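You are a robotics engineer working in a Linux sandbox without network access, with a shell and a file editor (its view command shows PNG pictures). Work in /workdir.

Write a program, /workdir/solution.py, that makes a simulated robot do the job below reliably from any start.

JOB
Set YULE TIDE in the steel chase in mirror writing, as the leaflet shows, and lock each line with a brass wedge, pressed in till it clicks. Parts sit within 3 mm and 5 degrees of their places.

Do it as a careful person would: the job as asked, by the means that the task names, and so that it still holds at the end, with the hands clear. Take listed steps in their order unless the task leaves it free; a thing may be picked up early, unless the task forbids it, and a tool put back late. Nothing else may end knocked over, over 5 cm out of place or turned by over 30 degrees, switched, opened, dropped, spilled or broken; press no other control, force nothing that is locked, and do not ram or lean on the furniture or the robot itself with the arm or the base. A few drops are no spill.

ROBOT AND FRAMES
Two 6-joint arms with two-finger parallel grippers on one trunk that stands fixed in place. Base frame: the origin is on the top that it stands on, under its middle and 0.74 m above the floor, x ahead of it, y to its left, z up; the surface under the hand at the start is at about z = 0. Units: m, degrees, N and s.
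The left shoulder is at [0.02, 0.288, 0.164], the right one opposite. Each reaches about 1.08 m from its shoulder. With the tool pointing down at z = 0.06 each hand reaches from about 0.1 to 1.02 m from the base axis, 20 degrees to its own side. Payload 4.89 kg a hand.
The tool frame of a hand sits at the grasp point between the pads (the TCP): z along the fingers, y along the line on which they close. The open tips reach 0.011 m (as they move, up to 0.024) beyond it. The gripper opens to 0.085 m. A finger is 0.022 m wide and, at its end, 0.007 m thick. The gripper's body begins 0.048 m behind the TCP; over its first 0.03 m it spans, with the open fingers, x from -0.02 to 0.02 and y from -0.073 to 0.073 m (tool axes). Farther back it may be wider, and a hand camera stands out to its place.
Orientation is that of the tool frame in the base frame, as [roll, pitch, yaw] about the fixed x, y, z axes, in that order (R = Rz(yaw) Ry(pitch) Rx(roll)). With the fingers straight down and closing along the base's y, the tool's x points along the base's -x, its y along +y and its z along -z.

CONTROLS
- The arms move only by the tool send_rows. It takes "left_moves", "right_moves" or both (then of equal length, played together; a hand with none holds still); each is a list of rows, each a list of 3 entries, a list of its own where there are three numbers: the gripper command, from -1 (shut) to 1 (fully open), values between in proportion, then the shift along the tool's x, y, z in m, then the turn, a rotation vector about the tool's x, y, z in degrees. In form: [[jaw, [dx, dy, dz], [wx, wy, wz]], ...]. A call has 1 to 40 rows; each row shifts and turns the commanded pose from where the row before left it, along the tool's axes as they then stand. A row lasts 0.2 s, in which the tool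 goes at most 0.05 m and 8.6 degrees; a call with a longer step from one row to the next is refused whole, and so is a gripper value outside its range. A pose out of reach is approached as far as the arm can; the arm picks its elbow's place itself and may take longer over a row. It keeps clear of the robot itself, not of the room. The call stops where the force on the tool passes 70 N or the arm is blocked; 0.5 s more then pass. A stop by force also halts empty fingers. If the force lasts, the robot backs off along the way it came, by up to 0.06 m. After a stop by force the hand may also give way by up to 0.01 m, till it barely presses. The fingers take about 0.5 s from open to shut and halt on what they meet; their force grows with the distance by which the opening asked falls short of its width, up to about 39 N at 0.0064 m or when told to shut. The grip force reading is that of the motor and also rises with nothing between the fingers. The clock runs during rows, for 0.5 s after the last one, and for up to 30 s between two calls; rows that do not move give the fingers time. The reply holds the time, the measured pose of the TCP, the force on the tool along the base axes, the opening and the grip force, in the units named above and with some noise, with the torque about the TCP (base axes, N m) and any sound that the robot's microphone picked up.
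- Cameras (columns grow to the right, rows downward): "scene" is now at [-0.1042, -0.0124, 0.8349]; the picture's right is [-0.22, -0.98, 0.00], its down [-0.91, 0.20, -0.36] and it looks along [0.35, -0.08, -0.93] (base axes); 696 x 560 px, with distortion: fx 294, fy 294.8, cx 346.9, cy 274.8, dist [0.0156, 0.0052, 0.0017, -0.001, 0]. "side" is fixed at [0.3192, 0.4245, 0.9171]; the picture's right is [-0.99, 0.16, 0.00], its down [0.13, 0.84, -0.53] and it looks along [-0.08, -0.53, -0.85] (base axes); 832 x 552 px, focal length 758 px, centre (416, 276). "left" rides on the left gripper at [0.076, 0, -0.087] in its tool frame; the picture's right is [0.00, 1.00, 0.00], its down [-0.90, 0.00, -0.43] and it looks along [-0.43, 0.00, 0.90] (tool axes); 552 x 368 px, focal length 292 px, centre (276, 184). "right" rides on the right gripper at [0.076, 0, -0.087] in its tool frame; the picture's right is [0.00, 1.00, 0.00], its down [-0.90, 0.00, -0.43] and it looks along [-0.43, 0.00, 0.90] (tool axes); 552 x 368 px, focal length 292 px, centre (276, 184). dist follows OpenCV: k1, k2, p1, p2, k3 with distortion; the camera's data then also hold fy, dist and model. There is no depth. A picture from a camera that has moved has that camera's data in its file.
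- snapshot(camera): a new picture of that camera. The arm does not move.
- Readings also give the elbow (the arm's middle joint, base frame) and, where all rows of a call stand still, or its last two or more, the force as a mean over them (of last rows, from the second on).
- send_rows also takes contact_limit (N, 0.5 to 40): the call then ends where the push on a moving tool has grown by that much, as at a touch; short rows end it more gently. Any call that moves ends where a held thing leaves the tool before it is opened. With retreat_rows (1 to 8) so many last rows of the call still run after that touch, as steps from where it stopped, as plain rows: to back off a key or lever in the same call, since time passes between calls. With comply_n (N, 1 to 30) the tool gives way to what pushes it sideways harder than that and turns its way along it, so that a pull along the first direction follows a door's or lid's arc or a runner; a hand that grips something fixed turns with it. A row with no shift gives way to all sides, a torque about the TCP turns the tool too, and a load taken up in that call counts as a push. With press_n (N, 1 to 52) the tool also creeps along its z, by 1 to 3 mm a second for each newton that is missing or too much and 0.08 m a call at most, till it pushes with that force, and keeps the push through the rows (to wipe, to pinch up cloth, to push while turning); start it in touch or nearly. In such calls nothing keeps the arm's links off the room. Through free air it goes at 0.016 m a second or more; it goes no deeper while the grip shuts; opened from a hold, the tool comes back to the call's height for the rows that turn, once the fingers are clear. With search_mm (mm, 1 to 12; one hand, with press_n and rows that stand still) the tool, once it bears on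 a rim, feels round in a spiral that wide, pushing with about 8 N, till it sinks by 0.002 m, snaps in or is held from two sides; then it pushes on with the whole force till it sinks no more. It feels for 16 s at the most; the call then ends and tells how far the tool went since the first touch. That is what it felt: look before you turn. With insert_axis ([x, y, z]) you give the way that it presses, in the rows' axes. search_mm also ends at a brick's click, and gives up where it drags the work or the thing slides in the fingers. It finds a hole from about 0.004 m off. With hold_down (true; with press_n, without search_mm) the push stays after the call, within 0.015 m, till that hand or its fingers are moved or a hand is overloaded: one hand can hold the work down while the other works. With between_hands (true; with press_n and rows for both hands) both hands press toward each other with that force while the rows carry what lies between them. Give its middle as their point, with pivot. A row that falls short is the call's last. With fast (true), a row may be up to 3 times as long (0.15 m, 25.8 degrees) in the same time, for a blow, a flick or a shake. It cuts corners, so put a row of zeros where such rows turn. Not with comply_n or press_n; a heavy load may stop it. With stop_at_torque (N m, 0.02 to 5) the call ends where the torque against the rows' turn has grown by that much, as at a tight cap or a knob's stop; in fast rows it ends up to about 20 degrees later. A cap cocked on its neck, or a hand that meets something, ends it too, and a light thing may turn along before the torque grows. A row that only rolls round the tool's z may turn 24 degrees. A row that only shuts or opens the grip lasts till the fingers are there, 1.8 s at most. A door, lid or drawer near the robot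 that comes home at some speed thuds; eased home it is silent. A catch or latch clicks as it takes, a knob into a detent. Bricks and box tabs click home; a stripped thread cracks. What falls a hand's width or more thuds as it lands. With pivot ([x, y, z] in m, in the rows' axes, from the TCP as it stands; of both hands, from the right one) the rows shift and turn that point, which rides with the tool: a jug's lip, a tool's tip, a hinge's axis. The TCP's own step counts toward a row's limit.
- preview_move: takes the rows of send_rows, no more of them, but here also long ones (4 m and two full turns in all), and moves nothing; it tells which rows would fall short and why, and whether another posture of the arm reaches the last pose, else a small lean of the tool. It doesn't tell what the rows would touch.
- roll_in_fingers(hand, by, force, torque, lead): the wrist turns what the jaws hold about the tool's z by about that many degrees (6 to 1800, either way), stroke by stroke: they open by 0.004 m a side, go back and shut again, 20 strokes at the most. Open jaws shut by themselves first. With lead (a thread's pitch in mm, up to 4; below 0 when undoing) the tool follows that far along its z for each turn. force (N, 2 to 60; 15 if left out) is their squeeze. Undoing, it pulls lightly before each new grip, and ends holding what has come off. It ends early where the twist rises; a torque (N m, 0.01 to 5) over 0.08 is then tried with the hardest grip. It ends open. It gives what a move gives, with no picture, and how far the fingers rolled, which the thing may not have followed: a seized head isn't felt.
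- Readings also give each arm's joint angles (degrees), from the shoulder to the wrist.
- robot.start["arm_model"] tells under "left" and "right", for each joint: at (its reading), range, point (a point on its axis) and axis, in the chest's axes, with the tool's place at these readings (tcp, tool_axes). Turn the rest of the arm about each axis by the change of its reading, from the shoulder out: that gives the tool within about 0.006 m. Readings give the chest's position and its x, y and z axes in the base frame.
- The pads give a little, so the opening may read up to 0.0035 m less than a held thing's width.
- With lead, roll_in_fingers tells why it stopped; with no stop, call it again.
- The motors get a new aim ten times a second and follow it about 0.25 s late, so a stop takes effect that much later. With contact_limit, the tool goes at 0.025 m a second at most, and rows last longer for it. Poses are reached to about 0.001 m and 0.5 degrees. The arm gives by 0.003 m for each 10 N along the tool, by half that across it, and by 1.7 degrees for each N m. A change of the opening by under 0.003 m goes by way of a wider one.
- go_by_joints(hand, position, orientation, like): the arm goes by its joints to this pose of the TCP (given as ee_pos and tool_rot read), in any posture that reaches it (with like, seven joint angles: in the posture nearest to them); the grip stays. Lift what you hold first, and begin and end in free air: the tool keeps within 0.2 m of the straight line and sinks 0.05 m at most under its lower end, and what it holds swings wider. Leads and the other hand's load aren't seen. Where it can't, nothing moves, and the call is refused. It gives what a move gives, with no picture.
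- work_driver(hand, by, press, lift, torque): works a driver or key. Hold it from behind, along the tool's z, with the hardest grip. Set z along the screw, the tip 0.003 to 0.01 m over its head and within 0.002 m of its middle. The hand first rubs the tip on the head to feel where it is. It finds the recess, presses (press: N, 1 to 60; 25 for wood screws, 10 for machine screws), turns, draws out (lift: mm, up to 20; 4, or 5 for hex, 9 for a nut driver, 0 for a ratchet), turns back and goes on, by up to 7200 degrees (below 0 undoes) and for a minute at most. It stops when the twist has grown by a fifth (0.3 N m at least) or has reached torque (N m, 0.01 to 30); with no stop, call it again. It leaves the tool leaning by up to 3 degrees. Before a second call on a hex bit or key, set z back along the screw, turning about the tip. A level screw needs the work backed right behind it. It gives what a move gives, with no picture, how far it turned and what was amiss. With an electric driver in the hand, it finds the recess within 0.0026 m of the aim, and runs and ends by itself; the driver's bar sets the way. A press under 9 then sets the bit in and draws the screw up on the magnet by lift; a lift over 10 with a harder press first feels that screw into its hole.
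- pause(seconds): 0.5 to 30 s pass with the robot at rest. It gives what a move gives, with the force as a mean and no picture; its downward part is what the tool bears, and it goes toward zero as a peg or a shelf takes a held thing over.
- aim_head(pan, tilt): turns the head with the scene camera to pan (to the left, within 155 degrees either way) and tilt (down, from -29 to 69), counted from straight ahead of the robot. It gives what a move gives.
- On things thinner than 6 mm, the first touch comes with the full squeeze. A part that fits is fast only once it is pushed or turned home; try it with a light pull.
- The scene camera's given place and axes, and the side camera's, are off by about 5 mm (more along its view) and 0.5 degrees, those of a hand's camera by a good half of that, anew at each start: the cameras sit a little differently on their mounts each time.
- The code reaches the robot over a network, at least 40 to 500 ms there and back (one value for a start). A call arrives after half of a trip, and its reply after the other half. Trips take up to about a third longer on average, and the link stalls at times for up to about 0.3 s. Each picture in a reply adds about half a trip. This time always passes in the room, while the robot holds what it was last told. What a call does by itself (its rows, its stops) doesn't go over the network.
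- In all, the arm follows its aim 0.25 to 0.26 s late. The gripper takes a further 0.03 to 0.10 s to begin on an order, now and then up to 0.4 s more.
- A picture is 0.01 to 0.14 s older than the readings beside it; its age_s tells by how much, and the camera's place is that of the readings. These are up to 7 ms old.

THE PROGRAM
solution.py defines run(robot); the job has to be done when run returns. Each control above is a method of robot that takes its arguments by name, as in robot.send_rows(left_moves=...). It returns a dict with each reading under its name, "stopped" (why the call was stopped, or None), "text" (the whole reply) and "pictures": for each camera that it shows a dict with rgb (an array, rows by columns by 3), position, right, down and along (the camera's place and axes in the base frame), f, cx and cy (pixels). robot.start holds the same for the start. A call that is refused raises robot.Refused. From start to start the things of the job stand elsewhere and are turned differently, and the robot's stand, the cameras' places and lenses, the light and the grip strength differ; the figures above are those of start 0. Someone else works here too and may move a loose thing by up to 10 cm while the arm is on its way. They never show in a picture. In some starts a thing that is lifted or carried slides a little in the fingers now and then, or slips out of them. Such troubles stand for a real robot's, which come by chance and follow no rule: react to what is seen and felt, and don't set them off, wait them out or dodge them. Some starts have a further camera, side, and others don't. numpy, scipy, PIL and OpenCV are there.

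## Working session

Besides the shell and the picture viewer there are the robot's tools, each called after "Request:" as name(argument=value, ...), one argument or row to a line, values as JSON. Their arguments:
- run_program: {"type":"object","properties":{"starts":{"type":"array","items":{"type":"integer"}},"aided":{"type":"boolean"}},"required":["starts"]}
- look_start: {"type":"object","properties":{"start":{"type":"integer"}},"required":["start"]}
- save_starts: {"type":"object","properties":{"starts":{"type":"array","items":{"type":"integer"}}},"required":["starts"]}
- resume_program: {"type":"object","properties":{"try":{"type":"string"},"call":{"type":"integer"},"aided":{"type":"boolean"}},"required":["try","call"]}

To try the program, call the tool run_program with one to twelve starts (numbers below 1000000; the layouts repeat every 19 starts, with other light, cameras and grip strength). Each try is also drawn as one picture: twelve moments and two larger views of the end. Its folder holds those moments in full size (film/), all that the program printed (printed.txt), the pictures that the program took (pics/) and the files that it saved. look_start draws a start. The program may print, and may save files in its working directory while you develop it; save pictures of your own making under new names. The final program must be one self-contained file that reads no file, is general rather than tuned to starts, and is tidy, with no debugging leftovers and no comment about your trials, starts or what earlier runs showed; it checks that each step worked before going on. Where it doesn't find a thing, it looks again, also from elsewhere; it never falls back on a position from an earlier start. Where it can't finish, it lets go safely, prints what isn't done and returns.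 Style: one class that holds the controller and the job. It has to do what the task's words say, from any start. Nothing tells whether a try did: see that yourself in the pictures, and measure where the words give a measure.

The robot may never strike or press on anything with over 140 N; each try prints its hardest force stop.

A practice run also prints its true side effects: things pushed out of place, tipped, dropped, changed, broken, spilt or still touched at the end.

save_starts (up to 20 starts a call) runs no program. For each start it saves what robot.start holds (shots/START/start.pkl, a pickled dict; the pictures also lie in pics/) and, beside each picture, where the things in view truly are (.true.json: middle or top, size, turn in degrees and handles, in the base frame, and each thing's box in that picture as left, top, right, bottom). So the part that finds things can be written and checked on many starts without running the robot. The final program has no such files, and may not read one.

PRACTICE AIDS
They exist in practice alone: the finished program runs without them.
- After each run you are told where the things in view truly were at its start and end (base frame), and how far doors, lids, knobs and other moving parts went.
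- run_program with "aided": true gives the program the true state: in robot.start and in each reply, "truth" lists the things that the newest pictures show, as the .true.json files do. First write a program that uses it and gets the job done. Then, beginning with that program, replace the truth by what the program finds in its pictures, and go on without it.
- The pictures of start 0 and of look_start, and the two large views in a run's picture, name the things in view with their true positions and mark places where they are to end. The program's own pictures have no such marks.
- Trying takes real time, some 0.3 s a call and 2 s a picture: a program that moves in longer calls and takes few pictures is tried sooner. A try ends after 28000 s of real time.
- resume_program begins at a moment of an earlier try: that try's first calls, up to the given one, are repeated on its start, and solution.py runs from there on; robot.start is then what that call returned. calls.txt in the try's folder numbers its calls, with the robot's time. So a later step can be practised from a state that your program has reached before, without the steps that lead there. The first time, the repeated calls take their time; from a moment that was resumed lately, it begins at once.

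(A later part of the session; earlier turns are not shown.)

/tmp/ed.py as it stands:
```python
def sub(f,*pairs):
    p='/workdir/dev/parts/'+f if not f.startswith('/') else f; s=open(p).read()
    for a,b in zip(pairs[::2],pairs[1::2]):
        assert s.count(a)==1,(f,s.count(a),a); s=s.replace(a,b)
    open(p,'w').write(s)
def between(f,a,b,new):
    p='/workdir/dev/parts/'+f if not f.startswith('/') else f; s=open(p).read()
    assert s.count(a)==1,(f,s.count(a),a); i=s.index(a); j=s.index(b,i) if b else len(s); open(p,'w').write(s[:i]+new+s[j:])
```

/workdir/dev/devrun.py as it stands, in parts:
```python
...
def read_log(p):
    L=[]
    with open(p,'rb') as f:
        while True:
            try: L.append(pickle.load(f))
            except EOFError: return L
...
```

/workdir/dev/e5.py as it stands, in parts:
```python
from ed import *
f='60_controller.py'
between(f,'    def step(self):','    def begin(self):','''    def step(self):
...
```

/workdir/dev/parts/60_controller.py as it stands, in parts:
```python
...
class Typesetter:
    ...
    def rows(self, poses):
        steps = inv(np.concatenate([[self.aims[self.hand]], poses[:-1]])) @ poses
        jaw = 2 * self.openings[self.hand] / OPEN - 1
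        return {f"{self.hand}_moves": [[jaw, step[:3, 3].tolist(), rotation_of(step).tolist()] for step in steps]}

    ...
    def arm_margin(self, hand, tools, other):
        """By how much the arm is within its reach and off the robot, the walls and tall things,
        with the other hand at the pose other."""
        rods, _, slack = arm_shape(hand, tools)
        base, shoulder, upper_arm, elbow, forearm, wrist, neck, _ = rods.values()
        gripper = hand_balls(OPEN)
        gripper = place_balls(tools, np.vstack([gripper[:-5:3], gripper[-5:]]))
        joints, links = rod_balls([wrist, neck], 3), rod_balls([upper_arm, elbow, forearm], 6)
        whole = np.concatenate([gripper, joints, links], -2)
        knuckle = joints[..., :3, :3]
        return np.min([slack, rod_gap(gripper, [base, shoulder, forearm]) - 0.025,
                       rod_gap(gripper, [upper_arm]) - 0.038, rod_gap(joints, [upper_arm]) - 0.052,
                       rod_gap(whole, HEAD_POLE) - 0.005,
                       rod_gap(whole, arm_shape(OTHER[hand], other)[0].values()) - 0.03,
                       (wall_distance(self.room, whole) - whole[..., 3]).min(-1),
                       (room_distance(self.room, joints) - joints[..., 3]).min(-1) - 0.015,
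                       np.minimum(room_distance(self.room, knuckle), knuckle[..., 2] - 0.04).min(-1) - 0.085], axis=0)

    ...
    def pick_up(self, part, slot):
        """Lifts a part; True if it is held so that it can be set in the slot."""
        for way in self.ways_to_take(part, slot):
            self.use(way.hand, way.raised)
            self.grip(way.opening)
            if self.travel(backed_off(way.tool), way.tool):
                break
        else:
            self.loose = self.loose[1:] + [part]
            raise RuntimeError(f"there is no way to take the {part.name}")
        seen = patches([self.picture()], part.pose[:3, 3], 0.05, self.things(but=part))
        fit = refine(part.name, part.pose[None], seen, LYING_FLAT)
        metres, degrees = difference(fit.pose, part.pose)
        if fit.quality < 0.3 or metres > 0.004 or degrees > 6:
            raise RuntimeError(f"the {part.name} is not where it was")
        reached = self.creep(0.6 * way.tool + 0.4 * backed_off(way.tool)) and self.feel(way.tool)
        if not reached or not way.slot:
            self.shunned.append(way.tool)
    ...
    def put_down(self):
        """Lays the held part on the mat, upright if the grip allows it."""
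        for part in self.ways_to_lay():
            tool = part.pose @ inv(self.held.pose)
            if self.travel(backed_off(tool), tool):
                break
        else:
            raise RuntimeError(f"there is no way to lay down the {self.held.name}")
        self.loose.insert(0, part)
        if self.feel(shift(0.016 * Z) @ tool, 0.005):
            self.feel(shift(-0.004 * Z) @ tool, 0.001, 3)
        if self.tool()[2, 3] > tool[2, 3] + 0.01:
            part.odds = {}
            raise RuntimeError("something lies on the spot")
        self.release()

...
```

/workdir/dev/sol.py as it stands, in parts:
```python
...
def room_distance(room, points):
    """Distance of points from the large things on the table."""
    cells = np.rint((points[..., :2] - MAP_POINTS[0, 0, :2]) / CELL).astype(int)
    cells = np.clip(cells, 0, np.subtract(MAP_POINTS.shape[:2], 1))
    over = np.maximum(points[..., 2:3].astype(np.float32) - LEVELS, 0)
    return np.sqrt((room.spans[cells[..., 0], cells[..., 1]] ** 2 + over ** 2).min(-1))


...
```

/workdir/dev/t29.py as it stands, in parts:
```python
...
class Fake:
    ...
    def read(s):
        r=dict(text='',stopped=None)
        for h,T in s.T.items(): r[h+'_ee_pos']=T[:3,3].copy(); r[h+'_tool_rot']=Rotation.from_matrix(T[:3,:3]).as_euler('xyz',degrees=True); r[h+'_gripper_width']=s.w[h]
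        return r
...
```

```bash
cd /workdir/dev; python - <<'EOF'
from ed import *
sub('60_controller.py','''        knuckle = joints[..., :3, :3]
''','''        knuckle = forearm[1]
''','''np.minimum(room_distance(self.room, knuckle), knuckle[..., 2] - 0.04).min(-1) - 0.085], axis=0)''',
'''np.minimum(room_distance(self.room, knuckle), knuckle[..., 2] - 0.04) - 0.085], axis=0)''',
'''            self.loose = self.loose[1:] + [part]
            raise RuntimeError(f"there is no way to take''','''            part.odds = {}
            raise RuntimeError(f"there is no way to take''')
sub('/workdir/dev/t49.py','knuckle = joints[..., :3, :3]','knuckle = forearm[1]','0.04).min(-1) - 0.085','0.04) - 0.085')
EOF
./build.sh; python t29.py ../runs/020_start117/room1.pkl 559 265; cut -c1-200 ../runs/020_start112/trace.txt | sed -n 1,140p
```

```text
1478 sol.py
E [0.5595 0.2653 0.0115] 0.0 parks [array([0.42, 0.33, 0.31]), array([ 0.42, -0.33,  0.31])] [-1.   -0.52] [0.704 0.52 ]
axis 0 left n 1898 gap ok 202 arm ok 380 both 0 best gap -0.0016 m -0.016 z [ 0.03  0.17 -0.98] x [0.17 0.97 0.17] slack 0.145
axis 0 left n 1898 gap ok 202 arm ok 380 both 0 best gap -0.0016 m -0.016 z [ 0.03  0.17 -0.98] x [0.17 0.97 0.17] slack 0.145
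axis 0 right n 1898 gap ok 202 arm ok 0 both 0 best gap -0.0116 m -0.043 z [ 0.03  0.17 -0.98] x [0.17 0.97 0.17] slack 0.051
axis 0 right n 1898 gap ok 202 arm ok 0 both 0 best gap -0.0116 m -0.043 z [ 0.03  0.17 -0.98] x [0.17 0.97 0.17] slack 0.051
axis 1 left n 1576 gap ok 0 arm ok 45 both 0 best gap -0.0049 m -0.019 z [ 0. -0. -1.] x [-0.99  0.17 -0.  ] slack 0.180
axis 1 left n 1576 gap ok 0 arm ok 45 both 0 best gap -0.0049 m -0.019 z [ 0. -0. -1.] x [-0.99  0.17 -0.  ] slack 0.180
axis 1 right n 1576 gap ok 0 arm ok 0 both 0 best gap -0.0056 m -0.021 z [ 0.17 -0.03 -0.98] x [-0.97  0.17 -0.17] slack 0.072
axis 1 right n 1576 gap ok 0 arm ok 422 both 0 best gap -0.0056 m -0.021 z [ 0.17 -0.03 -0.98] x [-0.97  0.17 -0.17] slack 0.072
[]
[85]     look from [0.4  0.49 0.37] -> [0.36 0.45 0.41]
[137] SURVEY 1 cpu 24 chase [ 0.2703 -0.0444] -90.07 D(385,-32 t0 q0.90) V(400,-274 t0 q0.94) P(230,105 t0 q0.90) E(388,170 t0 q0.86) F(320,-194 t0 q0.90) T(432,40 t0 q0.88) E(335,-327 t0 q0.83) U(198
[149]   identify 2 Y t0 q0.86 sure [0.115 0.16  0.012] {} | true Y t0 err [ 0.2  0.7 -0.5] dyaw -0.2
[149]   way Y right^ c4.9 SET lean0 ax1 sp14
[162]     pick_up Y q0.83 d [-0.5  0.1  0. ] [0.  0.  0.4] 
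[169] INSERT Y right clock 233
[171] stopped: stopped in row 11 (right hand): the held thing left the tool; the commanded pose is now the measured one
[171] SETBACK the Y slipped out of the fingers
[275] SURVEY 2 cpu 20 chase [ 0.2703 -0.0444] -90.07 V(400,-274 t0 q0.96) P(230,105 t0 q0.88) U(198,-303 t0 q0.85) E(388,170 t0 q0.88) F(320,-194 t0 q0.91) D(385,-32 t0 q0.79) Y(299,-74 t16 q0.91) T(4
[283]   identify 2 Y t16 q0.95 sure [ 0.299 -0.074  0.029] {} | true Y t18 err [ 1.2  0.  -0.1] dyaw -0.0
[289]   identify 3 Y t16 q0.91 sure [ 0.299 -0.074  0.029] {} | true Y t18 err [ 1.   0.1 -0.4] dyaw -0.2
[289]   way Y right c10.1 shift lean6 ax0 sp14
[294]     pick_up Y q0.89 d [-0.3 -0.6 -0.2] [-0.  -0.1  0.5] 
[307] LAID Y [0.324 0.12  0.02 ] t0 lean10
[318]   identify 2 Y t0 q0.88 sure [0.323 0.122 0.02 ] {} | true Y t0 err [-0.4  0.2 -0.5] dyaw 0.5
[318]   way Y left c0.7 SET lean0 ax1 sp14
[323]     pick_up Y q1.00 d [0.4 0.6 0. ] [ 0.   0.  -0.4] 
[330] INSERT Y left clock 467
[334]     follow_chase chase q0.95 d [0.2 0.3 0. ] [0.  0.  0.1] 
[341]      feel False [-8.1 -0.3  0.5] [-0.1 -0.1 -0. ] [-0.7, 0.0, 0.4] 
[343]      feel False [-0.  -0.   3.4] [-0.1 -0.  -0. ] [0.2, 0.9, -0.2] 
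[350]     follow_chase chase q1.04 d [0.3 0.1 0. ] [ 0.   0.  -0.1] 
[361]   identify 2 U t0 q1.00 sure [ 0.198 -0.303  0.02 ] {} | true U t0 err [ 0.   0.6 -0.5] dyaw 0.3
[361]   way U left^ c5.5 SET lean0 ax1 sp14
[373]     pick_up U q0.90 d [ 0.5 -0.6  0. ] [ 0.   0.  -0.1] 
[380] INSERT U left clock 531
[382] stopped: stopped in row 28 (left hand): the held thing left the tool; the commanded pose is now the measured one
[382] SETBACK the U slipped out of the fingers
[485] SURVEY 3 cpu 18 chase [ 0.2703 -0.0444] -90.07 V(400,-274 t0 q0.95) D(385,-32 t0 q0.85) T(432,40 t0 q0.90) E(388,170 t0 q0.88) E(335,-327 t1 q0.91) F(320,-194 t0 q0.82) P(230,106 t0 q0.81) I(288
[493]   identify 2 U t154 q1.01 unsure [ 0.311 -0.023  0.027] {'T': 0.98} | true U t154 err [ 0.1  0.6 -0.6] dyaw -0.2
[497]   identify 3 U t154 q0.96 unsure [ 0.311 -0.023  0.028] {'T': 0.97} | true U t154 err [ 0.1  0.9 -0.2] dyaw 0.0
[501]   identify 4 U t154 q0.97 sure [ 0.311 -0.023  0.028] {'T': 0.92} | true U t154 err [ 0.2  0.8 -0.3] dyaw -0.1
[505]   identify 5 U t154 q0.98 unsure [ 0.311 -0.023  0.028] {'T': 0.95} | true U t154 err [ 0.2  0.9 -0.4] dyaw -0.0
[505]   way U right c20.7 shift lean25 ax1 sp14
[510]     pick_up U q0.91 d [ 0.1  0.2 -0. ] [-0.1 -0.  -0.3] 
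[523] LAID U [ 0.27  -0.276  0.024] t90 lean40
[532]   identify 2 U t90 q1.04 unsure [ 0.271 -0.274  0.024] {'T': 0.95} | true U t90 err [ 0.   0.9 -0.5] dyaw 17.3
[536]   identify 3 U t90 q1.03 unsure [ 0.271 -0.274  0.024] {'T': 0.99} | true U t90 err [ 0.2  1.  -0.5] dyaw 17.5
[540]   identify 4 T t90 q1.08 unsure [ 0.271 -0.274  0.024] {'U': 0.97} | true U t90 err [ 0.   1.1 -1. ] dyaw 17.5
[544]   identify 5 U t90 q0.95 sure [ 0.271 -0.274  0.024] {'T': 0.92} | true U t90 err [ 0.1  1.2 -0.5] dyaw 17.5
[544]   way U left^ c16.9 shift lean30 ax1 sp14
[557]     pick_up U q0.74 d [ 0.  -0.7  0.2] [-0.2  0.  -0. ] 
[563] SETBACK the fingers missed the U
[581]   identify 2 L t90 q0.10 unsure [ 0.29  -0.254  0.021] {} | true U t90 err [-35.7  -8.5  -4. ] dyaw 6.9
[652]     look from [0.42 0.53 0.37] -> None
[672] SURVEY 4 cpu 18 chase [ 0.2703 -0.0444] -90.07 V(400,-274 t0 q0.96) D(385,-32 t0 q0.82) E(387,170 t0 q0.88) T(431,40 t0 q0.88) P(230,105 t0 q0.84) F(320,-194 t0 q0.84) E(335,-327 t0 q0.77) L(78,
[682]   identify 2 U t90 q1.03 unsure [ 0.327 -0.241  0.024] {'T': 0.99} | true U t90 err [ 0.9  3.7 -0.5] dyaw 9.3
[686]   identify 3 T t90 q1.07 unsure [ 0.326 -0.244  0.024] {'U': 0.96} | true U t90 err [-0.2  1.  -1. ] dyaw 9.3
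[690]   identify 4 T t90 q1.12 unsure [ 0.326 -0.244  0.024] {'U': 0.95} | true U t90 err [-0.2  1.  -1. ] dyaw 9.3
[694]   identify 5 T t90 q0.98 unsure [ 0.327 -0.241  0.024] {'U': 0.99} | true U t90 err [ 1.2  3.7 -1. ] dyaw 9.4
[694]   way T right c12.1 shift lean40 ax1 sp14
[699]     pick_up T q0.66 d [-0.  -0.3 -0. ] [0.1 0.  0. ] 
[712] LAID T [ 0.27  -0.276  0.024] t90 lean40
[809] SURVEY 5 cpu 18 chase [ 0.2703 -0.0444] -90.07 D(385,-32 t0 q0.85) E(388,170 t0 q0.89) P(230,105 t0 q0.91) V(400,-274 t0 q0.90) T(432,40 t0 q0.88) F(320,-194 t0 q0.87) E(335,-327 t0 q0.77) I(288
[819]   identify 2 U t90 q1.02 unsure [ 0.271 -0.276  0.024] {'T': 1.0} | true U t90 err [ 1.5  4.1 -0.5] dyaw 17.0
[823]   identify 3 T t90 q1.06 unsure [ 0.271 -0.276  0.024] {'U': 0.99} | true U t90 err [ 1.6  4.  -1. ] dyaw 17.0
[827]   identify 4 T t90 q1.10 unsure [ 0.269 -0.279  0.024] {'U': 0.95} | true U t90 err [ 0.1  1.5 -1. ] dyaw 17.1
[831]   identify 5 U t90 q0.94 unsure [ 0.269 -0.278  0.024] {'T': 0.96} | true U t90 err [ 0.2  1.5 -0.5] dyaw 17.1
[831]   way U left^ c17.6 shift lean30 ax1 sp14
[843]     pick_up U q0.75 d [ 0.  -1.   0.5] [ 0.5 -0.   0. ] 
[853] SETBACK the U slipped out of the fingers
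[957] SURVEY 6 cpu 21 chase [ 0.2703 -0.0444] -90.07 V(400,-274 t0 q0.94) D(385,-32 t0 q0.84) E(335,-327 t0 q0.88) T(431,40 t0 q0.92) E(387,170 t0 q0.85) U(217,192 t0 q0.80) F(320,-194 t0 q0.87) P(230
[967]   identify 2 U t0 q0.96 sure [0.217 0.192 0.02 ] {} | true U t0 err [-0.   0.7 -0.5] dyaw 0.3
[967]   way U right c3.2 SET lean0 ax1 sp14
[974]     pick_up U q0.88 d [-0.2  0.2  0. ] [0.  0.  0.1] 
[979] INSERT U right clock 1464
[983]     follow_chase chase q1.13 d [ 0. -0.  0.] [0.  0.  0.2] 
[992]      feel False [-8.4 -0.1 -0. ] [0.2 0.  0.1] [-0.7, 0.0, 1.2] 
[994]      feel False [ 0.2 -0.1  2.9] [ 0.1  0.3 -0. ] [-0.9, 1.2, -1.2] 
[1001]     follow_chase chase q1.06 d [ 0.2 -0.1  0. ] [0.  0.  0.2] 
[1018]   identify 2 L t0 q0.88 sure [0.078 0.071 0.012] {} | true L t0 err [-0.2  0.4 -0.5] dyaw 0.3
[1018]   way L right c1.4 SET lean0 ax1 sp14
[1023]     pick_up L q0.84 d [-0.4 -0.7  0. ] [0.  0.  0.2] 
[1030] INSERT L right clock 1534
[1035]     SLID L [ 0.2 -0.4  4.8] tilt 1 vs 0 yaw -90.0
[1035]     follow_chase chase q1.06 d [-0.3 -0.6  0. ] [0. 0. 0.] 
[1044]      feel False [-8.2 -0.3  5.8] [-0.1  0.  -0. ] [0.3, 0.1, 0.1] 
[1045]      press True [-8.5  0.   5.6] [-0.1 -0.2 -0. ] [-2.1, -1.5, 8.4] 
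[1047]      search True [-7.5 -1.6  5.8] [1.6 0.5 0.1] [14.3, 0.5, 6.3] 
[1050]      feel False [-6.4 -2.   6.9] [1.4 0.8 0.1] [1.0, 0.2, 0.0] 
[1051]      feel False [ 0.3 -1.5  7.5] [1.4 0.8 0.1] [-0.1, 1.2, 0.0] 
[1060]     follow_chase chase q0.99 d [ 0.3 -0.6  0. ] [0.  0.  0.1] 
[1071]   identify 2 E t0 q0.96 sure [ 0.335 -0.327  0.02 ] {} | true E t0 err [-0.1  1.2 -0.5] dyaw -0.2
[1071]   way E right c10.1 shift lean10 ax0 sp14
[1076]     pick_up E q0.93 d [-0.2 -0.2  0. ] [ 0.   0.  -0.1] 
[1089] LAID E [ 0.306 -0.294  0.02 ] t0 lean10
[1098]   identify 2 E t0 q0.93 sure [ 0.305 -0.292  0.02 ] {} | true E t0 err [-0.2  1.  -0.5] dyaw -0.1
[1098]   way E right c0.4 SET lean0 ax1 sp14
[1103]     pick_up E q0.93 d [-0.4 -0.   0. ] [0. 0. 0.] 
[1110] INSERT E right clock 1669
[1114]     follow_chase chase q1.01 d [ 0.1 -1.1  0. ] [0.  0.  0.2] 
[1123]      feel False [-6.9 -0.3  9.4] [ 0.1 -0.  -0. ] [-0.3, 0.8, 0.9] 
[1124]      press True [-7.1 -0.6  8.9] [ 0.2 -0.  -0. ] [-2.6, -2.0, 7.7] 
[1126]      search True [-4.7 -1.7 -0.3] [-0.2 -0.4 -1.6] [-4.1, -2.6, 8.7] 
[1129]      feel False [-4.2 -1.6  1.3] [-0.7 -0.4 -1.3] [-3.1, -2.1, 0.0] 
[1130]      feel False [-4.3 -1.7  1.4] [-0.5 -0.3 -1.3] [-1.0, -0.6, 1.4] 
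[1131]      feel False [-4.3 -1.7  1.5] [-0.5 -0.3 -1.5] [-0.7, 0.5, -0.9] 
[1132]      feel False [-4.2 -1.7  1.5] [-0.5 -0.3 -1.5] [0.2, -0.4, 0.6] 
[1139]     follow_chase chase q1.06 d [ 0.3 -1.3  0. ] [0.  0.  0.4] 
[1139]     is_seated E q0.81 d [-5.5 -1.2  0. ] [ 0.   0.  -0.8] 
[1143]     follow_chase chase q1.05 d [-0.1 -1.2  0. ] [0.  0.  0.3] 
[1143]     is_seated E q0.85 d [-5.4 -1.1  0. ] [ 0.   0.  -1.2] 
[1149]     follow_chase chase q1.03 d [ 0.3 -1.2  0. ] [0.  0.  0.2] 
[1149]     is_seated E q0.88 d [-5.3 -1.2  0. ] [ 0.  0. -1.] 
[1153]     follow_chase chase q0.95 d [ 0.6 -1.1  0. ] [0.  0.  0.3] 
[1153]     is_seated L q0.76 d [-1.5 -1.2  0. ] [0.  0.  0.8] 
[1153] SETBACK the E is not in its place
[1162]   identify 2 E t0 q0.84 sure [ 0.303 -0.005  0.024] {} | true E t0 err [ 0.3  0.5 -0.5] dyaw 0.2
[1162]   way E left c2.5 SET lean0 ax1 sp14
[1167]     pick_up E q0.89 d [ 0.5 -0.   0. ] [0.  0.  0.5] 
[1174] INSERT E left clock 1758
[1178]     follow_chase chase q1.00 d [ 0.7 -1.   0. ] [0.  0.  0.1] 
[1187]      feel False [-8.6  0.   9.9] [-0.  -0.   0.1] [-0.5, -0.4, 0.5] 
[1188]      press True [-8.3  0.3  9.7] [0.3 0.  0.1] [-1.5, 1.4, 6.9] 
[1190] stopped: stopped in row 3 (left hand): it sank and bears again, or is held from two sides; the commanded pose is now th
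[1190]      search False [-8.5 -1.9 -0.2] [-0.4 -0.2  0.1] [0.0, 0.4, 0.7] stopped in row 3 (left hand): it sank and bears again, or is held from two sides; the comm
[1193]      feel False [ 0.3 -1.6  2.7] [-0.5 -0.1  0.1] [0.0, 2.0, -0.5] 
[1202]     follow_chase chase q1.02 d [-0.2 -1.6  0. ] [0.  0.  0.3] 
[1202]     is_seated E q0.83 d [-1.1 -2.   0. ] [0.  0.  0.3] 
[1211]   identify 2 wedge t7 q0.89 sure [ 0.448 -0.132  0.019] {} | true wedge t0 err [-0.4  1.6  0.4] dyaw -0.5
[1217]   identify 3 wedge t0 q0.79 sure [ 0.448 -0.133  0.018] {} | true wedge t0 err [ 0.3  1.  -0.5] dyaw 0.3
[1217]   way wedge right c0.4 SET lean0 ax1 sp14
[1222]     pick_up wedge q0.41 d [-0.4  0.3  0. ] [0.  0.  0.3] 
[1229] INSERT wedge right clock 1832
[1233]     follow_chase chase q0.73 d [ 0.6 -1.7  0. ] [0.  0.  0.3] 
[1239]      feel False [-1.2 -0.5  8.7] [0.3 0.2 0.1] [-0.2, 0.3, -0.7] 
[1240]      press True [ 0.2 -1.   4.6] [-0.3 -0.6  0.2] [-3.0, -5.0, 5.1] 
[1251] text: heard: snap
[1252]      press True [-5.1 -1.  33.4]  [-3.2, -3.0, 15.9] 
[1263]   identify 2 T t0 q1.00 sure [0.431 0.041 0.02 ] {} | true T t0 err [-0.1  1.4 -0.5] dyaw -0.2
[1263]   way T right c2.7 SET lean0 ax1 sp14
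[1268]     pick_up T q0.99 d [-0.6 -0.4  0. ] [0.  0.  0.1] 
[1272] INSERT T right clock 1886
[1276]     follow_chase chase q0.97 d [-0.5 -1.2  0. ] [0.  0.  0.3] 
[1284]      feel False [-8.2 -0.1  9.7] [-0.1 -0.1  0.1] [-0.5, -0.2, -0.2] 
[1285]      press True [-8.4 -0.4  9. ] [ 0.  -0.1  0.1] [-2.8, -0.4, 7.7] 
[1287] stopped: stopped in row 3 (right hand): it sank and bears again, or is held from two sides; the commanded pose is now t
[1287]      search False [-8.6 -0.7  0.1] [-0.2 -0.   0.1] [-0.2, -0.1, 2.0] stopped in row 3 (right hand): it sank and bears again, or is held from two sides; the com
[1290]      feel False [ 1.9 -1.2  3. ] [-0.2  0.1  0.2] [0.5, 0.8, -0.7] 
[1299]     follow_chase chase q1.02 d [ 0.4 -0.7  0. ] [0.  0.  0.2] 
```

```bash
cd /workdir/dev; grep "INSERT\|follow_chase\|feel\|press\|search\|SLID" ../runs/020_start114/trace.txt | grep -v stopped: | cut -c1-130; echo; grep -v stopped: ../runs/020_start115/trace.txt | cut -c1-130 | sed -n 12,50p
```

```text
[164] INSERT Y right clock 263
[168]     SLID Y [-0.1  0.1 -0.7] tilt 3 vs 0 yaw -90.0
[168]     follow_chase chase q0.97 d [-1.4 -0.2  0. ] [0.  0.  0.1] 
[175]      feel False [-8.2 -0.3  0.6] [-0.2  0.2  0.1] [-0.2, 0.7, 1.2] 
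[177]      feel False [ 0.2 -0.3  3. ] [0.1 0.4 0.3] [-1.7, 1.0, -0.2] 
[189]     follow_chase chase q1.06 d [-0.1 -0.1  0. ] [0.  0.  0.1] 
[210] INSERT U right clock 336
[214]     SLID U [1.1 0.6 2. ] tilt 1 vs 0 yaw -90.0
[214]     follow_chase chase q1.11 d [0.1 0.3 0. ] [0.  0.  0.2] 
[221]      feel False [-7.6 -0.2 11.2] [0.1 0.  0.1] [-0.6, 0.2, 1.0] 
[222]      press True [-8.  -0.6  9.1] [0.1 0.  0.1] [-1.6, 0.8, -0.6] 
[224]      search False [-7.6 -1.1  1.5] [ 0.5  0.3 -0.2] [0.7, -0.2, 0.3] stopped in row 3 (right hand): it sank and bears again,
[227]      feel False [-0.5 -1.3  3.7] [ 0.5  0.4 -0.2] [-0.5, 0.9, 0.1] 
[234]     follow_chase chase q0.98 d [-0.5  0.3  0. ] [0.  0.  0.1] 
[259] INSERT L right clock 410
[263]     SLID L [ 0.5 -0.7 -1.5] tilt 3 vs 0 yaw -90.0
[263]     follow_chase chase q1.07 d [0.5 0.3 0. ] [0.  0.  0.2] 
[272]      feel False [-8.2  0.3  8.1] [ 0.1 -0.4  0.5] [0.5, -0.6, 0.3] 
[273]      press True [-8.5  0.4  7.5] [0.5 0.2 0.4] [-1.4, -2.2, 8.0] 
[275]      search False [-7.3 -1.  -2. ] [ 0.4  0.4 -0.1] [0.8, 0.0, 0.1] stopped in row 3 (right hand): it sank and bears again, 
[278]      feel False [ 0.1 -1.1  1.6] [ 0.4  0.6 -0.1] [0.8, 1.1, 0.8] 
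[285]     follow_chase chase q1.02 d [-0.1  0.7  0. ] [0.  0.  0.2] 
[313] INSERT E left clock 493
[317]     SLID E [-1.8 -0.5 -0.1] tilt 0 vs 0 yaw -90.0
[317]     follow_chase chase q0.86 d [1.5 0.5 0. ] [0.  0.  0.1] 
[326]      feel False [-7.4 -0.   9.5] [-0.2 -0.3  0.1] [0.1, -1.0, 0.4] 
[327]      press True [-7.2 -0.3  6.2] [-0.2 -0.3  0.1] [-2.1, -0.6, -0.1] 
[329]      search False [-15.2   1.2  -1.4] [-0.6  0.2 -0.3] [-0.1, 0.1, 1.8] stopped in row 3 (left hand): it sank and bears agai
[332]      feel False [-1.   1.   1.6] [-0.5  0.4 -0.3] [-0.2, 2.0, -0.2] 
[345]     follow_chase chase q1.01 d [1.2 2.  0. ] [ 0.   0.  -0.7] 
[376] INSERT wedge left clock 610
[380]     follow_chase chase q0.69 d [ 0.3 -0.4  0. ] [0. 0. 0.] 
[387]      feel False [-0.6  0.1 12.7] [-0.   0.1  0. ] [0.2, 1.5, -0.6] 
[388]      press True [-0.2  0.9  9.9] [0.3 0.1 0. ] [-0.1, 4.1, 4.4] 
[390]      search False [-1.7 -1.5 -0.8] [-0.8 -0.3 -0.4] [-0.6, -0.1, 0.2] stopped in row 3 (left hand): it sank and bears again,
[409]      press True [-6.5 -1.3 33.2]  [-3.0, 3.4, 13.1] 
[433] INSERT T right clock 700
[437]     follow_chase chase q0.93 d [-1.5 -0.8  0. ] [0.  0.  0.3] 
[446]      feel False [-8.1  0.4  9.9] [ 0.1 -0.1 -0.2] [-0.1, 0.6, 0.5] 
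[447]      press True [-8.3  0.6  9.5] [ 0.3 -0.  -0.2] [-1.2, -1.5, 7.8] 
[449]      search False [-7.2 -0.9 -1.1] [-0.4 -0.1 -0.1] [-0.9, 0.0, 1.2] stopped in row 3 (right hand): it sank and bears again,
[452]      feel False [ 0.3 -1.6  2.2] [-0.4  0.2  0. ] [0.1, -0.3, -0.2] 
[461]     follow_chase chase q1.01 d [-0.8 -0.7  0. ] [0.  0.  0.1] 
[492] INSERT I right clock 808
[496]     SLID I [-0.3  0.3 -1.1] tilt 3 vs 0 yaw -90.0
[496]     follow_chase chase q1.17 d [-1.4  0.2  0. ] [0.  0.  0.2] 
[500]      feel False [-8.3  0.2  9.2] [ 0.2 -0.  -0.3] [-0.9, 0.1, 0.6] 
[501]      press True [-8.4 -0.4  8.2] [ 0.2 -0.  -0.3] [-2.9, -0.2, 6.4] 
[503]      search False [-8.3 -1.5 -1.5] [-0.4 -0.3 -0.2] [-0.2, 0.2, 0.4] stopped in row 3 (right hand): it sank and bears again,
[506]      feel False [ 0.5 -1.2  1.1] [-0.4 -0.3 -0.2] [0.0, 0.9, -0.5] 
[513]     follow_chase chase q1.11 d [-1.4  0.1  0. ] [0.  0.  0.3] 
[536] INSERT D left clock 875
[540]     follow_chase chase q0.98 d [ 0.  -0.4  0. ] [ 0.  0. -0.] 
[549]      feel False [-7.8 -0.5  9.3] [ 0.  -0.1  0. ] [1.3, -0.5, 0.2] 
[550]      press True [-7.9 -1.   3.6] [-0.1  0.   0. ] [-1.1, 0.0, -0.2] 
[553]      feel False [ 0.8 -1.4  6.4] [-0.  0.  0.] [0.2, 0.9, -0.5] 
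[560]     follow_chase chase q0.94 d [-0.5 -0.1  0. ] [0.  0.  0.2] 
[583] INSERT E right clock 944
[587]     follow_chase chase q0.89 d [-1.2 -0.6  0. ] [0.  0.  0.2] 
[596]      feel False [-7.4 -0.1  9.7] [ 0.1 -0.1 -0.4] [0.4, -0.3, -0.1] 
[597]      press True [-8.1 -0.3  9. ] [ 0.1 -0.1 -0.4] [-5.8, -1.9, 7.5] 
[599]      search False [-8.5 -1.3 -0.4] [-0.5 -0.3  0.2] [-0.3, 0.3, 0.9] stopped in row 3 (right hand): it sank and bears again,
[602]      feel False [ 0.1 -1.1  3. ] [-0.5 -0.2  0.2] [0.0, 2.3, 0.0] 
[611]     follow_chase chase q1.08 d [-0.8 -0.5  0. ] [ 0.   0.  -0.1] 
[651] INSERT wedge left clock 1044
[655]     follow_chase chase q0.64 d [ 1.  -0.5  0. ] [ 0.   0.  -0.1] 
[662]      feel False [-0.5  0.2  8.4] [-0.3 -0.2  0. ] [-0.2, 0.8, -1.2] 
[663]      press True [-0.3 -0.4  4.5] [-0.5 -0.2  0. ] [-6.0, 2.0, 1.1] 
[679]      press True [-5.9  0.5 33.4]  [-2.3, 3.4, 13.8] 
[686]     follow_chase chase q1.05 d [-1.1 -0.1  0. ] [0. 0. 0.] 

[151]      press True [-7.1  0.3  8.9] [ 0.1 -0.  -0.2] [-5.3, 1.4, 8.1] 
[153]      search False [-7.9 -0.7  0.2] [ 0.4  0.2 -0.2] [0.2, 1.0, 1.0] stopped in row 3 (left hand): it sank and bears again, o
[156]      feel False [-1.7 -0.9  3.1] [ 0.4  0.2 -0.2] [0.2, 0.9, 0.0] 
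[163]     follow_chase chase q1.02 d [ 0.5 -0.4  0. ] [ 0.   0.  -0.1] 
[174]   identify 2 U t0 q0.82 sure [ 0.128 -0.087  0.012] {} | true U t0 err [ 0.5 -0.9 -0.5] dyaw -0.5
[174]   way U left c1.5 SET lean0 ax1 sp14
[186]     pick_up U q0.65 d [ 1.  -0.3  0. ] [0. 0. 0.] 
[193] INSERT U left clock 330
[197]     follow_chase chase q1.07 d [-0.5 -0.9  0. ] [ 0.   0.  -0.2] 
[206]      feel False [-8.2  0.1  8.9] [-0.1  0.2  0. ] [-0.4, 0.3, 0.0] 
[207]      press True [-8.3 -0.3  5.5] [-0.2  0.2  0. ] [-0.4, 0.7, 0.0] 
[210]      feel False [-5.9  0.5  9.5] [ 0.3 -0.1  0. ] [-0.1, 0.9, 0.3] 
[211]      feel False [-5.9  0.4  9.3] [ 0.2 -0.1  0. ] [-1.6, -0.2, 1.2] 
[212]      feel False [-5.5  0.2  9.1] [0.2 0.  0. ] [-0.3, 0.0, 0.3] 
[213]      feel False [-5.5  0.1  9. ] [0.2 0.  0. ] [0.0, 0.4, 0.4] 
[220]     follow_chase chase q1.01 d [ 0.7 -0.7  0. ] [ 0.   0.  -0.3] 
[220]     is_seated U q0.61 d [-0.2 -2.9  0. ] [ 0.   0.  -7.7] 
[224]     follow_chase chase q1.00 d [ 0.4 -0.6  0. ] [ 0.   0.  -0.2] 
[224]     is_seated U q0.42 d [-1.4 -3.2  0. ] [ 0.   0.  -5.6] 
[228]     follow_chase chase q0.99 d [ 0.1 -0.6  0. ] [ 0.   0.  -0.2] 
[228]     is_seated U q0.36 d [-1.9 -3.1  0. ] [ 0.   0.  -4.3] 
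[232]     follow_chase chase q0.95 d [-0.  -0.5  0. ] [0. 0. 0.] 
[232] SETBACK the U is not in its place
[241]   identify 2 U t15 q0.88 sure [0.353 0.089 0.028] {} | true U t13 err [ 0.1 -0.7 -0.4] dyaw -0.1
[245]   identify 3 U t14 q0.82 sure [0.353 0.089 0.028] {} | true U t13 err [-0.1 -0.7  0. ] dyaw -0.3
[245]   way U left c13.3 shift lean14 ax1 sp14
[250]     pick_up U q0.81 d [ 0.1 -0.1  0. ] [0.  0.2 0.8] 
[256] SETBACK the fingers missed the U
[267]   identify 2 U t14 q0.83 sure [0.353 0.089 0.028] {} | true U t13 err [-0.3 -1.2  0.4] dyaw -0.4
[271]   identify 3 U t14 q0.79 sure [0.353 0.089 0.028] {} | true U t13 err [-0.3 -1.1  0.4] dyaw -0.2
[271]   way U left c4.2 SET lean14 ax1 sp14
[276]     pick_up U q0.77 d [ 0.  -0.2  0.1] [-0.  -0.  -0.1] 
[283] INSERT U left clock 482
[287]     follow_chase chase q1.07 d [-0.6 -0.7  0. ] [ 0.   0.  -0.2] 
[296]      feel False [-8.2  0.  10.2] [-0.2  0.  -0.2] [-0.1, 0.6, -0.8] 
[297]      press True [-8.3 -0.2  5.5] [-0.2  0.  -0.2] [0.6, 0.2, -0.1] 
[300]      feel False [ 0.2 -0.1  7.9] [-0.2  0.  -0.1] [-0.7, 0.5, 0.5] 
[307]     follow_chase chase q1.00 d [ 0.3 -0.3  0. ] [ 0.   0.  -0.1] 
[316]   identify 2 L t9 q0.86 sure [0.226 0.346 0.02 ] {} | true L t0 err [ 1.  -0.4 -1.4] dyaw -0.1
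```

```bash
cd /workdir/dev; cat > t55.py <<'EOF'
import glob,re,numpy as np
np.set_printoptions(suppress=True,precision=2,linewidth=170)
num=lambda s:np.array(s.split(),float)
H=[];N=[];rows=[]
for p in sorted(glob.glob('../runs/018_*/trace.txt')+glob.glob('../runs/020_*/trace.txt')):
    txt=open(p).read(); clean=True
    for blk in txt.split('INSERT ')[1:]:
        name,hand=blk.split()[:2]
        fc=[num(m) for m in re.findall(r'follow_chase chase q[\d.]+ d \[([^\]]*)\]',blk)]
        ev=[(k,num(o)) for k,o in re.findall(r'\s(feel|press|search) (?:True|False) \[([^\]]*)\]',blk)]
        if not ev or len(fc)<1: continue
        if clean and name!='wedge': H.append(fc[0])
        s=[o for k,o in ev if k=='search']; pr=[o for k,o in ev if k=='press']
        if s: clean=False
        if clean and len(fc)>1 and name!='wedge': N.append(fc[1])
        rows.append((p[8:-10],name,hand,fc[0],ev[0][1],pr[0] if pr else None,s[0] if s else None,fc[1] if len(fc)>1 else None,'SLID' in blk.split('feel')[0]))
print('held',np.mean(H,0),np.std(H,0),len(H)); print('free',np.mean(N,0),np.std(N,0),len(N))
L=[r for r in rows if r[1]!='wedge']; print(len(L),'first in',sum(r[4][2]<5.5 for r in L),'by press',sum(r[4][2]>=5.5 and r[6] is None for r in L),'search',sum(r[6] is not None for r in L))
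for r in rows:
    if r[6] is not None: print(r[0],r[1],r[2][0],'seen',r[3][:2],'feel',r[4],'press',r[5],'search',r[6],'after',None if r[7] is None else r[7][:2],'SLID'*r[8])
EOF
python t55.py
```

```text
held [ 0.15 -0.09  0.  ] [0.76 0.62 0.  ] 104
free [ 0.18 -0.    0.  ] [0.52 0.62 0.  ] 88
186 first in 100 by press 46 search 40
018_start18 U l seen [-0.3  0.7] feel [-8.3  0.5 12.1] press [-7.8  0.7 11.6] search [-6.4 -0.7  1.5] after [ 0.5 -2.1] SLID
018_start18 L l seen [-1.7  0.5] feel [-7.4 -1.3 11.4] press [-6.9 -0.7 10.7] search [-9.8  1.3  0.6] after [-0.7  0.2] SLID
018_start18 E r seen [ 0.6 -0.1] feel [-7.1 -0.4  9.7] press [-7.3 -0.3  9.5] search [-6.6  1.6 -0.1] after [ 0.7 -0.1] 
018_start23 E l seen [ 1.2 -2.4] feel [-7.5 -0.3  9.8] press [-7.3 -0.6  9.3] search [-7.5 -1.6 -0. ] after [ 0.8 -2.2] 
018_start23 wedge l seen [-0.1  0.1] feel [-0.7  0.2 13.6] press [-0.5  0.2  7. ] search [-2.1  0.4  0.2] after None 
018_start29 L l seen [-0.1  0.2] feel [-8.1  0.2  9.1] press [-7.9  0.1  8.7] search [-8.7 -0.4 -0.3] after [0.5 0.6] 
018_start29 E l seen [2.  0.3] feel [-7.3  0.1  9.2] press [-7.5 -0.4  8.7] search [-9.  -0.9 -0.3] after [-0.6 -0.3] 
018_start29 D l seen [1.4 0.2] feel [-7.4  0.8 10.2] press [-7.2  1.1 10.1] search [-7.3 -0.5  0.2] after [-0.6 -0.5] 
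018_start33 D r seen [ 0.3 -0.1] feel [-8.5  0.1 11.4] press [-8.3  0.3  7.3] search [-5.7  0.7  2.3] after [ 0.1 -0.1] 
018_start37 U r seen [0.4 0.5] feel [-8.4  0.2  9. ] press [-8.5 -0.1  5.3] search [-8.2 -0.4  0. ] after [0.8 0.4] 
018_start39 L r seen [-0.4  0.7] feel [-7.9  0.2  9.2] press [-8.1 -0.1  5.5] search [-8.4 -0.6  0.2] after [ 0.5 -0.6] 
018_start39 E l seen [ 0.8 -0.2] feel [-8.   0.8  9.4] press [-7.8  0.6  9. ] search [-8.8 -0.4  0.1] after [ 0.5 -0.2] 
018_start39 I l seen [ 0.1 -0. ] feel [-7.4  0.5  9.8] press [-7.6  0.3  9.2] search [-7.5 -0.5  0. ] after [ 0.4 -0.4] 
018_start4 I l seen [-0.5 -0.6] feel [-7.7 -0.9 13. ] press [-7.4  0.1  9.3] search [-7.3  0.5  3. ] after [-0.3 -0.3] SLID
020_start102 U l seen [-0.3 -0.9] feel [-7.7 -0.1  9. ] press [-7.8 -0.2  5.7] search [-7.4 -0.7  0.2] after [ 0.7 -0.6] 
020_start103 E r seen [ 0.1 -1.2] feel [-8.6 -0.4  9.1] press [-8.   0.1  6.4] search [-9.1  0.4  0.1] after [-0. -1.] 
020_start103 wedge r seen [ 0.5 -0.7] feel [-0.5  0.2  9.9] press [-0.6  0.3  9.9] search [2.4 0.3 0.2] after [-0.7 -0.9] 
020_start112 L r seen [-0.3 -0.6] feel [-8.2 -0.3  5.8] press [-8.5  0.   5.6] search [-7.5 -1.6  5.8] after [ 0.3 -0.6] SLID
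020_start112 E r seen [ 0.1 -1.1] feel [-6.9 -0.3  9.4] press [-7.1 -0.6  8.9] search [-4.7 -1.7 -0.3] after [ 0.3 -1.3] 
020_start112 E l seen [ 0.7 -1. ] feel [-8.6  0.   9.9] press [-8.3  0.3  9.7] search [-8.5 -1.9 -0.2] after [-0.2 -1.6] 
020_start112 T r seen [-0.5 -1.2] feel [-8.2 -0.1  9.7] press [-8.4 -0.4  9. ] search [-8.6 -0.7  0.1] after [ 0.4 -0.7] 
020_start112 D r seen [ 0.1 -1.1] feel [-8.2  0.3 10.2] press [-8.6  0.6 10. ] search [-8.2 -0.9 -0.1] after [-0.2 -0.9] 
020_start112 E l seen [ 1.  -0.7] feel [-8.3 -0.1 10.1] press [-7.9 -0.2  9.4] search [-9.6 -1.8  0.3] after [-0.2 -1.2] 
020_start113 U l seen [ 0.1 -0. ] feel [-7.3 -0.3  9.6] press [-7.  -0.2  9.2] search [-8.1  0.7 -0.2] after [-0.  -0.6] 
020_start114 U r seen [0.1 0.3] feel [-7.6 -0.2 11.2] press [-8.  -0.6  9.1] search [-7.6 -1.1  1.5] after [-0.5  0.3] SLID
020_start114 L r seen [0.5 0.3] feel [-8.2  0.3  8.1] press [-8.5  0.4  7.5] search [-7.3 -1.  -2. ] after [-0.1  0.7] SLID
020_start114 E l seen [1.5 0.5] feel [-7.4 -0.   9.5] press [-7.2 -0.3  6.2] search [-15.2   1.2  -1.4] after [1.2 2. ] SLID
020_start114 wedge l seen [ 0.3 -0.4] feel [-0.6  0.1 12.7] press [-0.2  0.9  9.9] search [-1.7 -1.5 -0.8] after None 
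020_start114 T r seen [-1.5 -0.8] feel [-8.1  0.4  9.9] press [-8.3  0.6  9.5] search [-7.2 -0.9 -1.1] after [-0.8 -0.7] 
020_start114 I r seen [-1.4  0.2] feel [-8.3  0.2  9.2] press [-8.4 -0.4  8.2] search [-8.3 -1.5 -1.5] after [-1.4  0.1] SLID
020_start114 E r seen [-1.2 -0.6] feel [-7.4 -0.1  9.7] press [-8.1 -0.3  9. ] search [-8.5 -1.3 -0.4] after [-0.8 -0.5] 
020_start115 Y l seen [-1.5 -1. ] feel [-7.9  0.3  9. ] press [-7.1  0.3  8.9] search [-7.9 -0.7  0.2] after [ 0.5 -0.4] 
020_start115 L r seen [0.5 0.7] feel [-7.6  0.4  8.9] press [-7.9  0.1  8. ] search [-7.3 -0.8 -0.5] after [-0.7 -0.7] 
020_start115 E l seen [ 0.9 -0.9] feel [-7.4  0.2  9.2] press [-7.2 -0.1  5.4] search [-7.6 -1.6 -0.4] after [ 1.3 -1.8] 
020_start116 L l seen [ 0.5 -0.1] feel [-7.9  0.4  9.6] press [-7.8  0.4  9.3] search [-7.8 -0.6  0. ] after [-1.1 -0. ] 
020_start116 E l seen [1.6 0.3] feel [-7.5  0.1  9.4] press [-7.2 -0.   8.7] search [-9.5 -0.5  0.5] after [ 1.4 -0.2] 
020_start116 wedge r seen [0.8 0.8] feel [-0.9  2.5 10. ] press [-1.   2.5  9.8] search [-0.4 -1.1  0.2] after None 
020_start116 I r seen [-0.2  0.7] feel [-9.   0.1  9.5] press [-8.1 -0.4  8.7] search [-6.9 -1.1  0. ] after [-0.2  0.7] 
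020_start116 E l seen [ 1.7 -0.3] feel [-7.5  0.1  9.7] press [-7.  -0.4  9.2] search [-11.2  -0.6   0.3] after [ 0.9 -0.1] 
020_start117 U l seen [0.6 0.6] feel [-7.5  0.9 13.3] press [-7.6  0.2  9.5] search [-7.  -0.3  3.1] after [0.7 0.8] SLID
020_start118 Y l seen [-0.9  0.4] feel [-8.8 -0.4  9.9] press [-7.5  0.8  8.6] search [-8.   1.  -0.2] after [0.5 0.2] 
020_start118 E l seen [0.1 0.1] feel [-7.2  0.4  9. ] press [-7.   0.4  8.8] search [-9.6 -0.9 -1.1] after [ 0.3 -1.4] 
020_start118 D l seen [-2.2  0.6] feel [-8.2 -0.3  9. ] press [-7.9 -0.2  8.5] search [-8.3  1.  -1.7] after [-1.7  0.6] SLID
020_start118 E l seen [-1.3  0.5] feel [-8.5  0.4  9.6] press [-8.1  0.9  8.8] search [-8.1  1.2  0.1] after [-1.7  0.5] 
020_start118 wedge r seen [1.6 0.6] feel [-0.6 -0.4  9.9] press [-0.7 -0.2  9.5] search [-0.9  1.3 -0.4] after [-0.9  0.6] 
```

View /workdir/start0/pics/000_side.png

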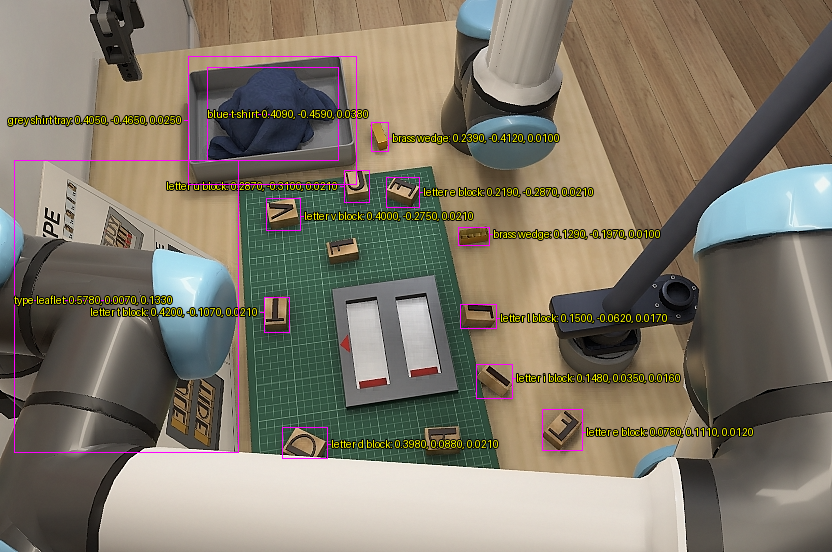

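```bash
cd /workdir/dev; python - <<'EOF'
from devrun import *
for F in ('../runs/020_start114','../runs/020_start118'):
    L=read_log(F+'/calls.pkl'); last=None
    for n,(m,k,r) in enumerate(L):
        for t in r.get('truth') or []:
            if 'chase' in t['name']:
                key=(t['centre'],t['yaw'])
                if key!=last: print(F[-3:],n,t if last is None else key)
                last=key
print({t['name'] for m,k,r in L for t in r.get('truth') or []}); print({k for m,_,r in L for t in r.get('truth') or [] for k in t})
EOF
```

```text
114 6 {'name': 'steel type chase', 'centre': [0.27, -0.045, 0.016], 'size': [0.176, 0.144, 0.013], 'yaw': -90.0, 'tilt': 0, 'foot_top_z': [0.009, 0.022]}
114 329 ([0.272, -0.045, 0.016], -91.0)
118 8 {'name': 'steel type chase', 'centre': [0.22, 0.005, 0.016], 'size': [0.176, 0.144, 0.013], 'yaw': -90.0, 'tilt': 0, 'foot_top_z': [0.009, 0.022]}
118 317 ([0.219, 0.005, 0.016], -90.0)
118 320 ([0.218, 0.005, 0.016], -90.0)
{'letter e block', 'grey shirt tray', 'letter u block', 'letter i block', 'letter t block', 'red t-shirt', 'blue t-shirt', 'type project board', 'type leaflet', 'steel type chase', 'white shirt tray', 'brass wedge', 'letter f block', 'letter p block', 'letter y block', 'letter d block', 'letter v block', 'letter l block'}
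{'corners', 'name', 'size', 'foot_top_z', 'yaw', 'centre', 'top_z', 'tilt'}
```

```bash
cd /workdir/dev; ls parts; wc -l parts/*; cat build.sh; cat stub.py; cat ed.py
```

```text
00_head.py
10_geometry.py
20_robot.py
30_shapes.py
40_vision.py
50_room.py
55_grasps.py
60_controller.py
   11 parts/00_head.py
  114 parts/10_geometry.py
   80 parts/20_robot.py
  127 parts/30_shapes.py
  266 parts/40_vision.py
  176 parts/50_room.py
   62 parts/55_grasps.py
  642 parts/60_controller.py
 1478 total
#!/bin/bash
cd /workdir/dev; cat parts/[0-9]*.py > sol.py; python -m py_compile sol.py && wc -l sol.py
import sys
sys.path.insert(0,'/workdir/dev')
import devrun
def run(robot): devrun.run(robot)
def sub(f,*pairs):
    p='/workdir/dev/parts/'+f if not f.startswith('/') else f; s=open(p).read()
    for a,b in zip(pairs[::2],pairs[1::2]):
        assert s.count(a)==1,(f,s.count(a),a); s=s.replace(a,b)
    open(p,'w').write(s)
def between(f,a,b,new):
    p='/workdir/dev/parts/'+f if not f.startswith('/') else f; s=open(p).read()
    assert s.count(a)==1,(f,s.count(a),a); i=s.index(a); j=s.index(b,i) if b else len(s); open(p,'w').write(s[:i]+new+s[j:])
```

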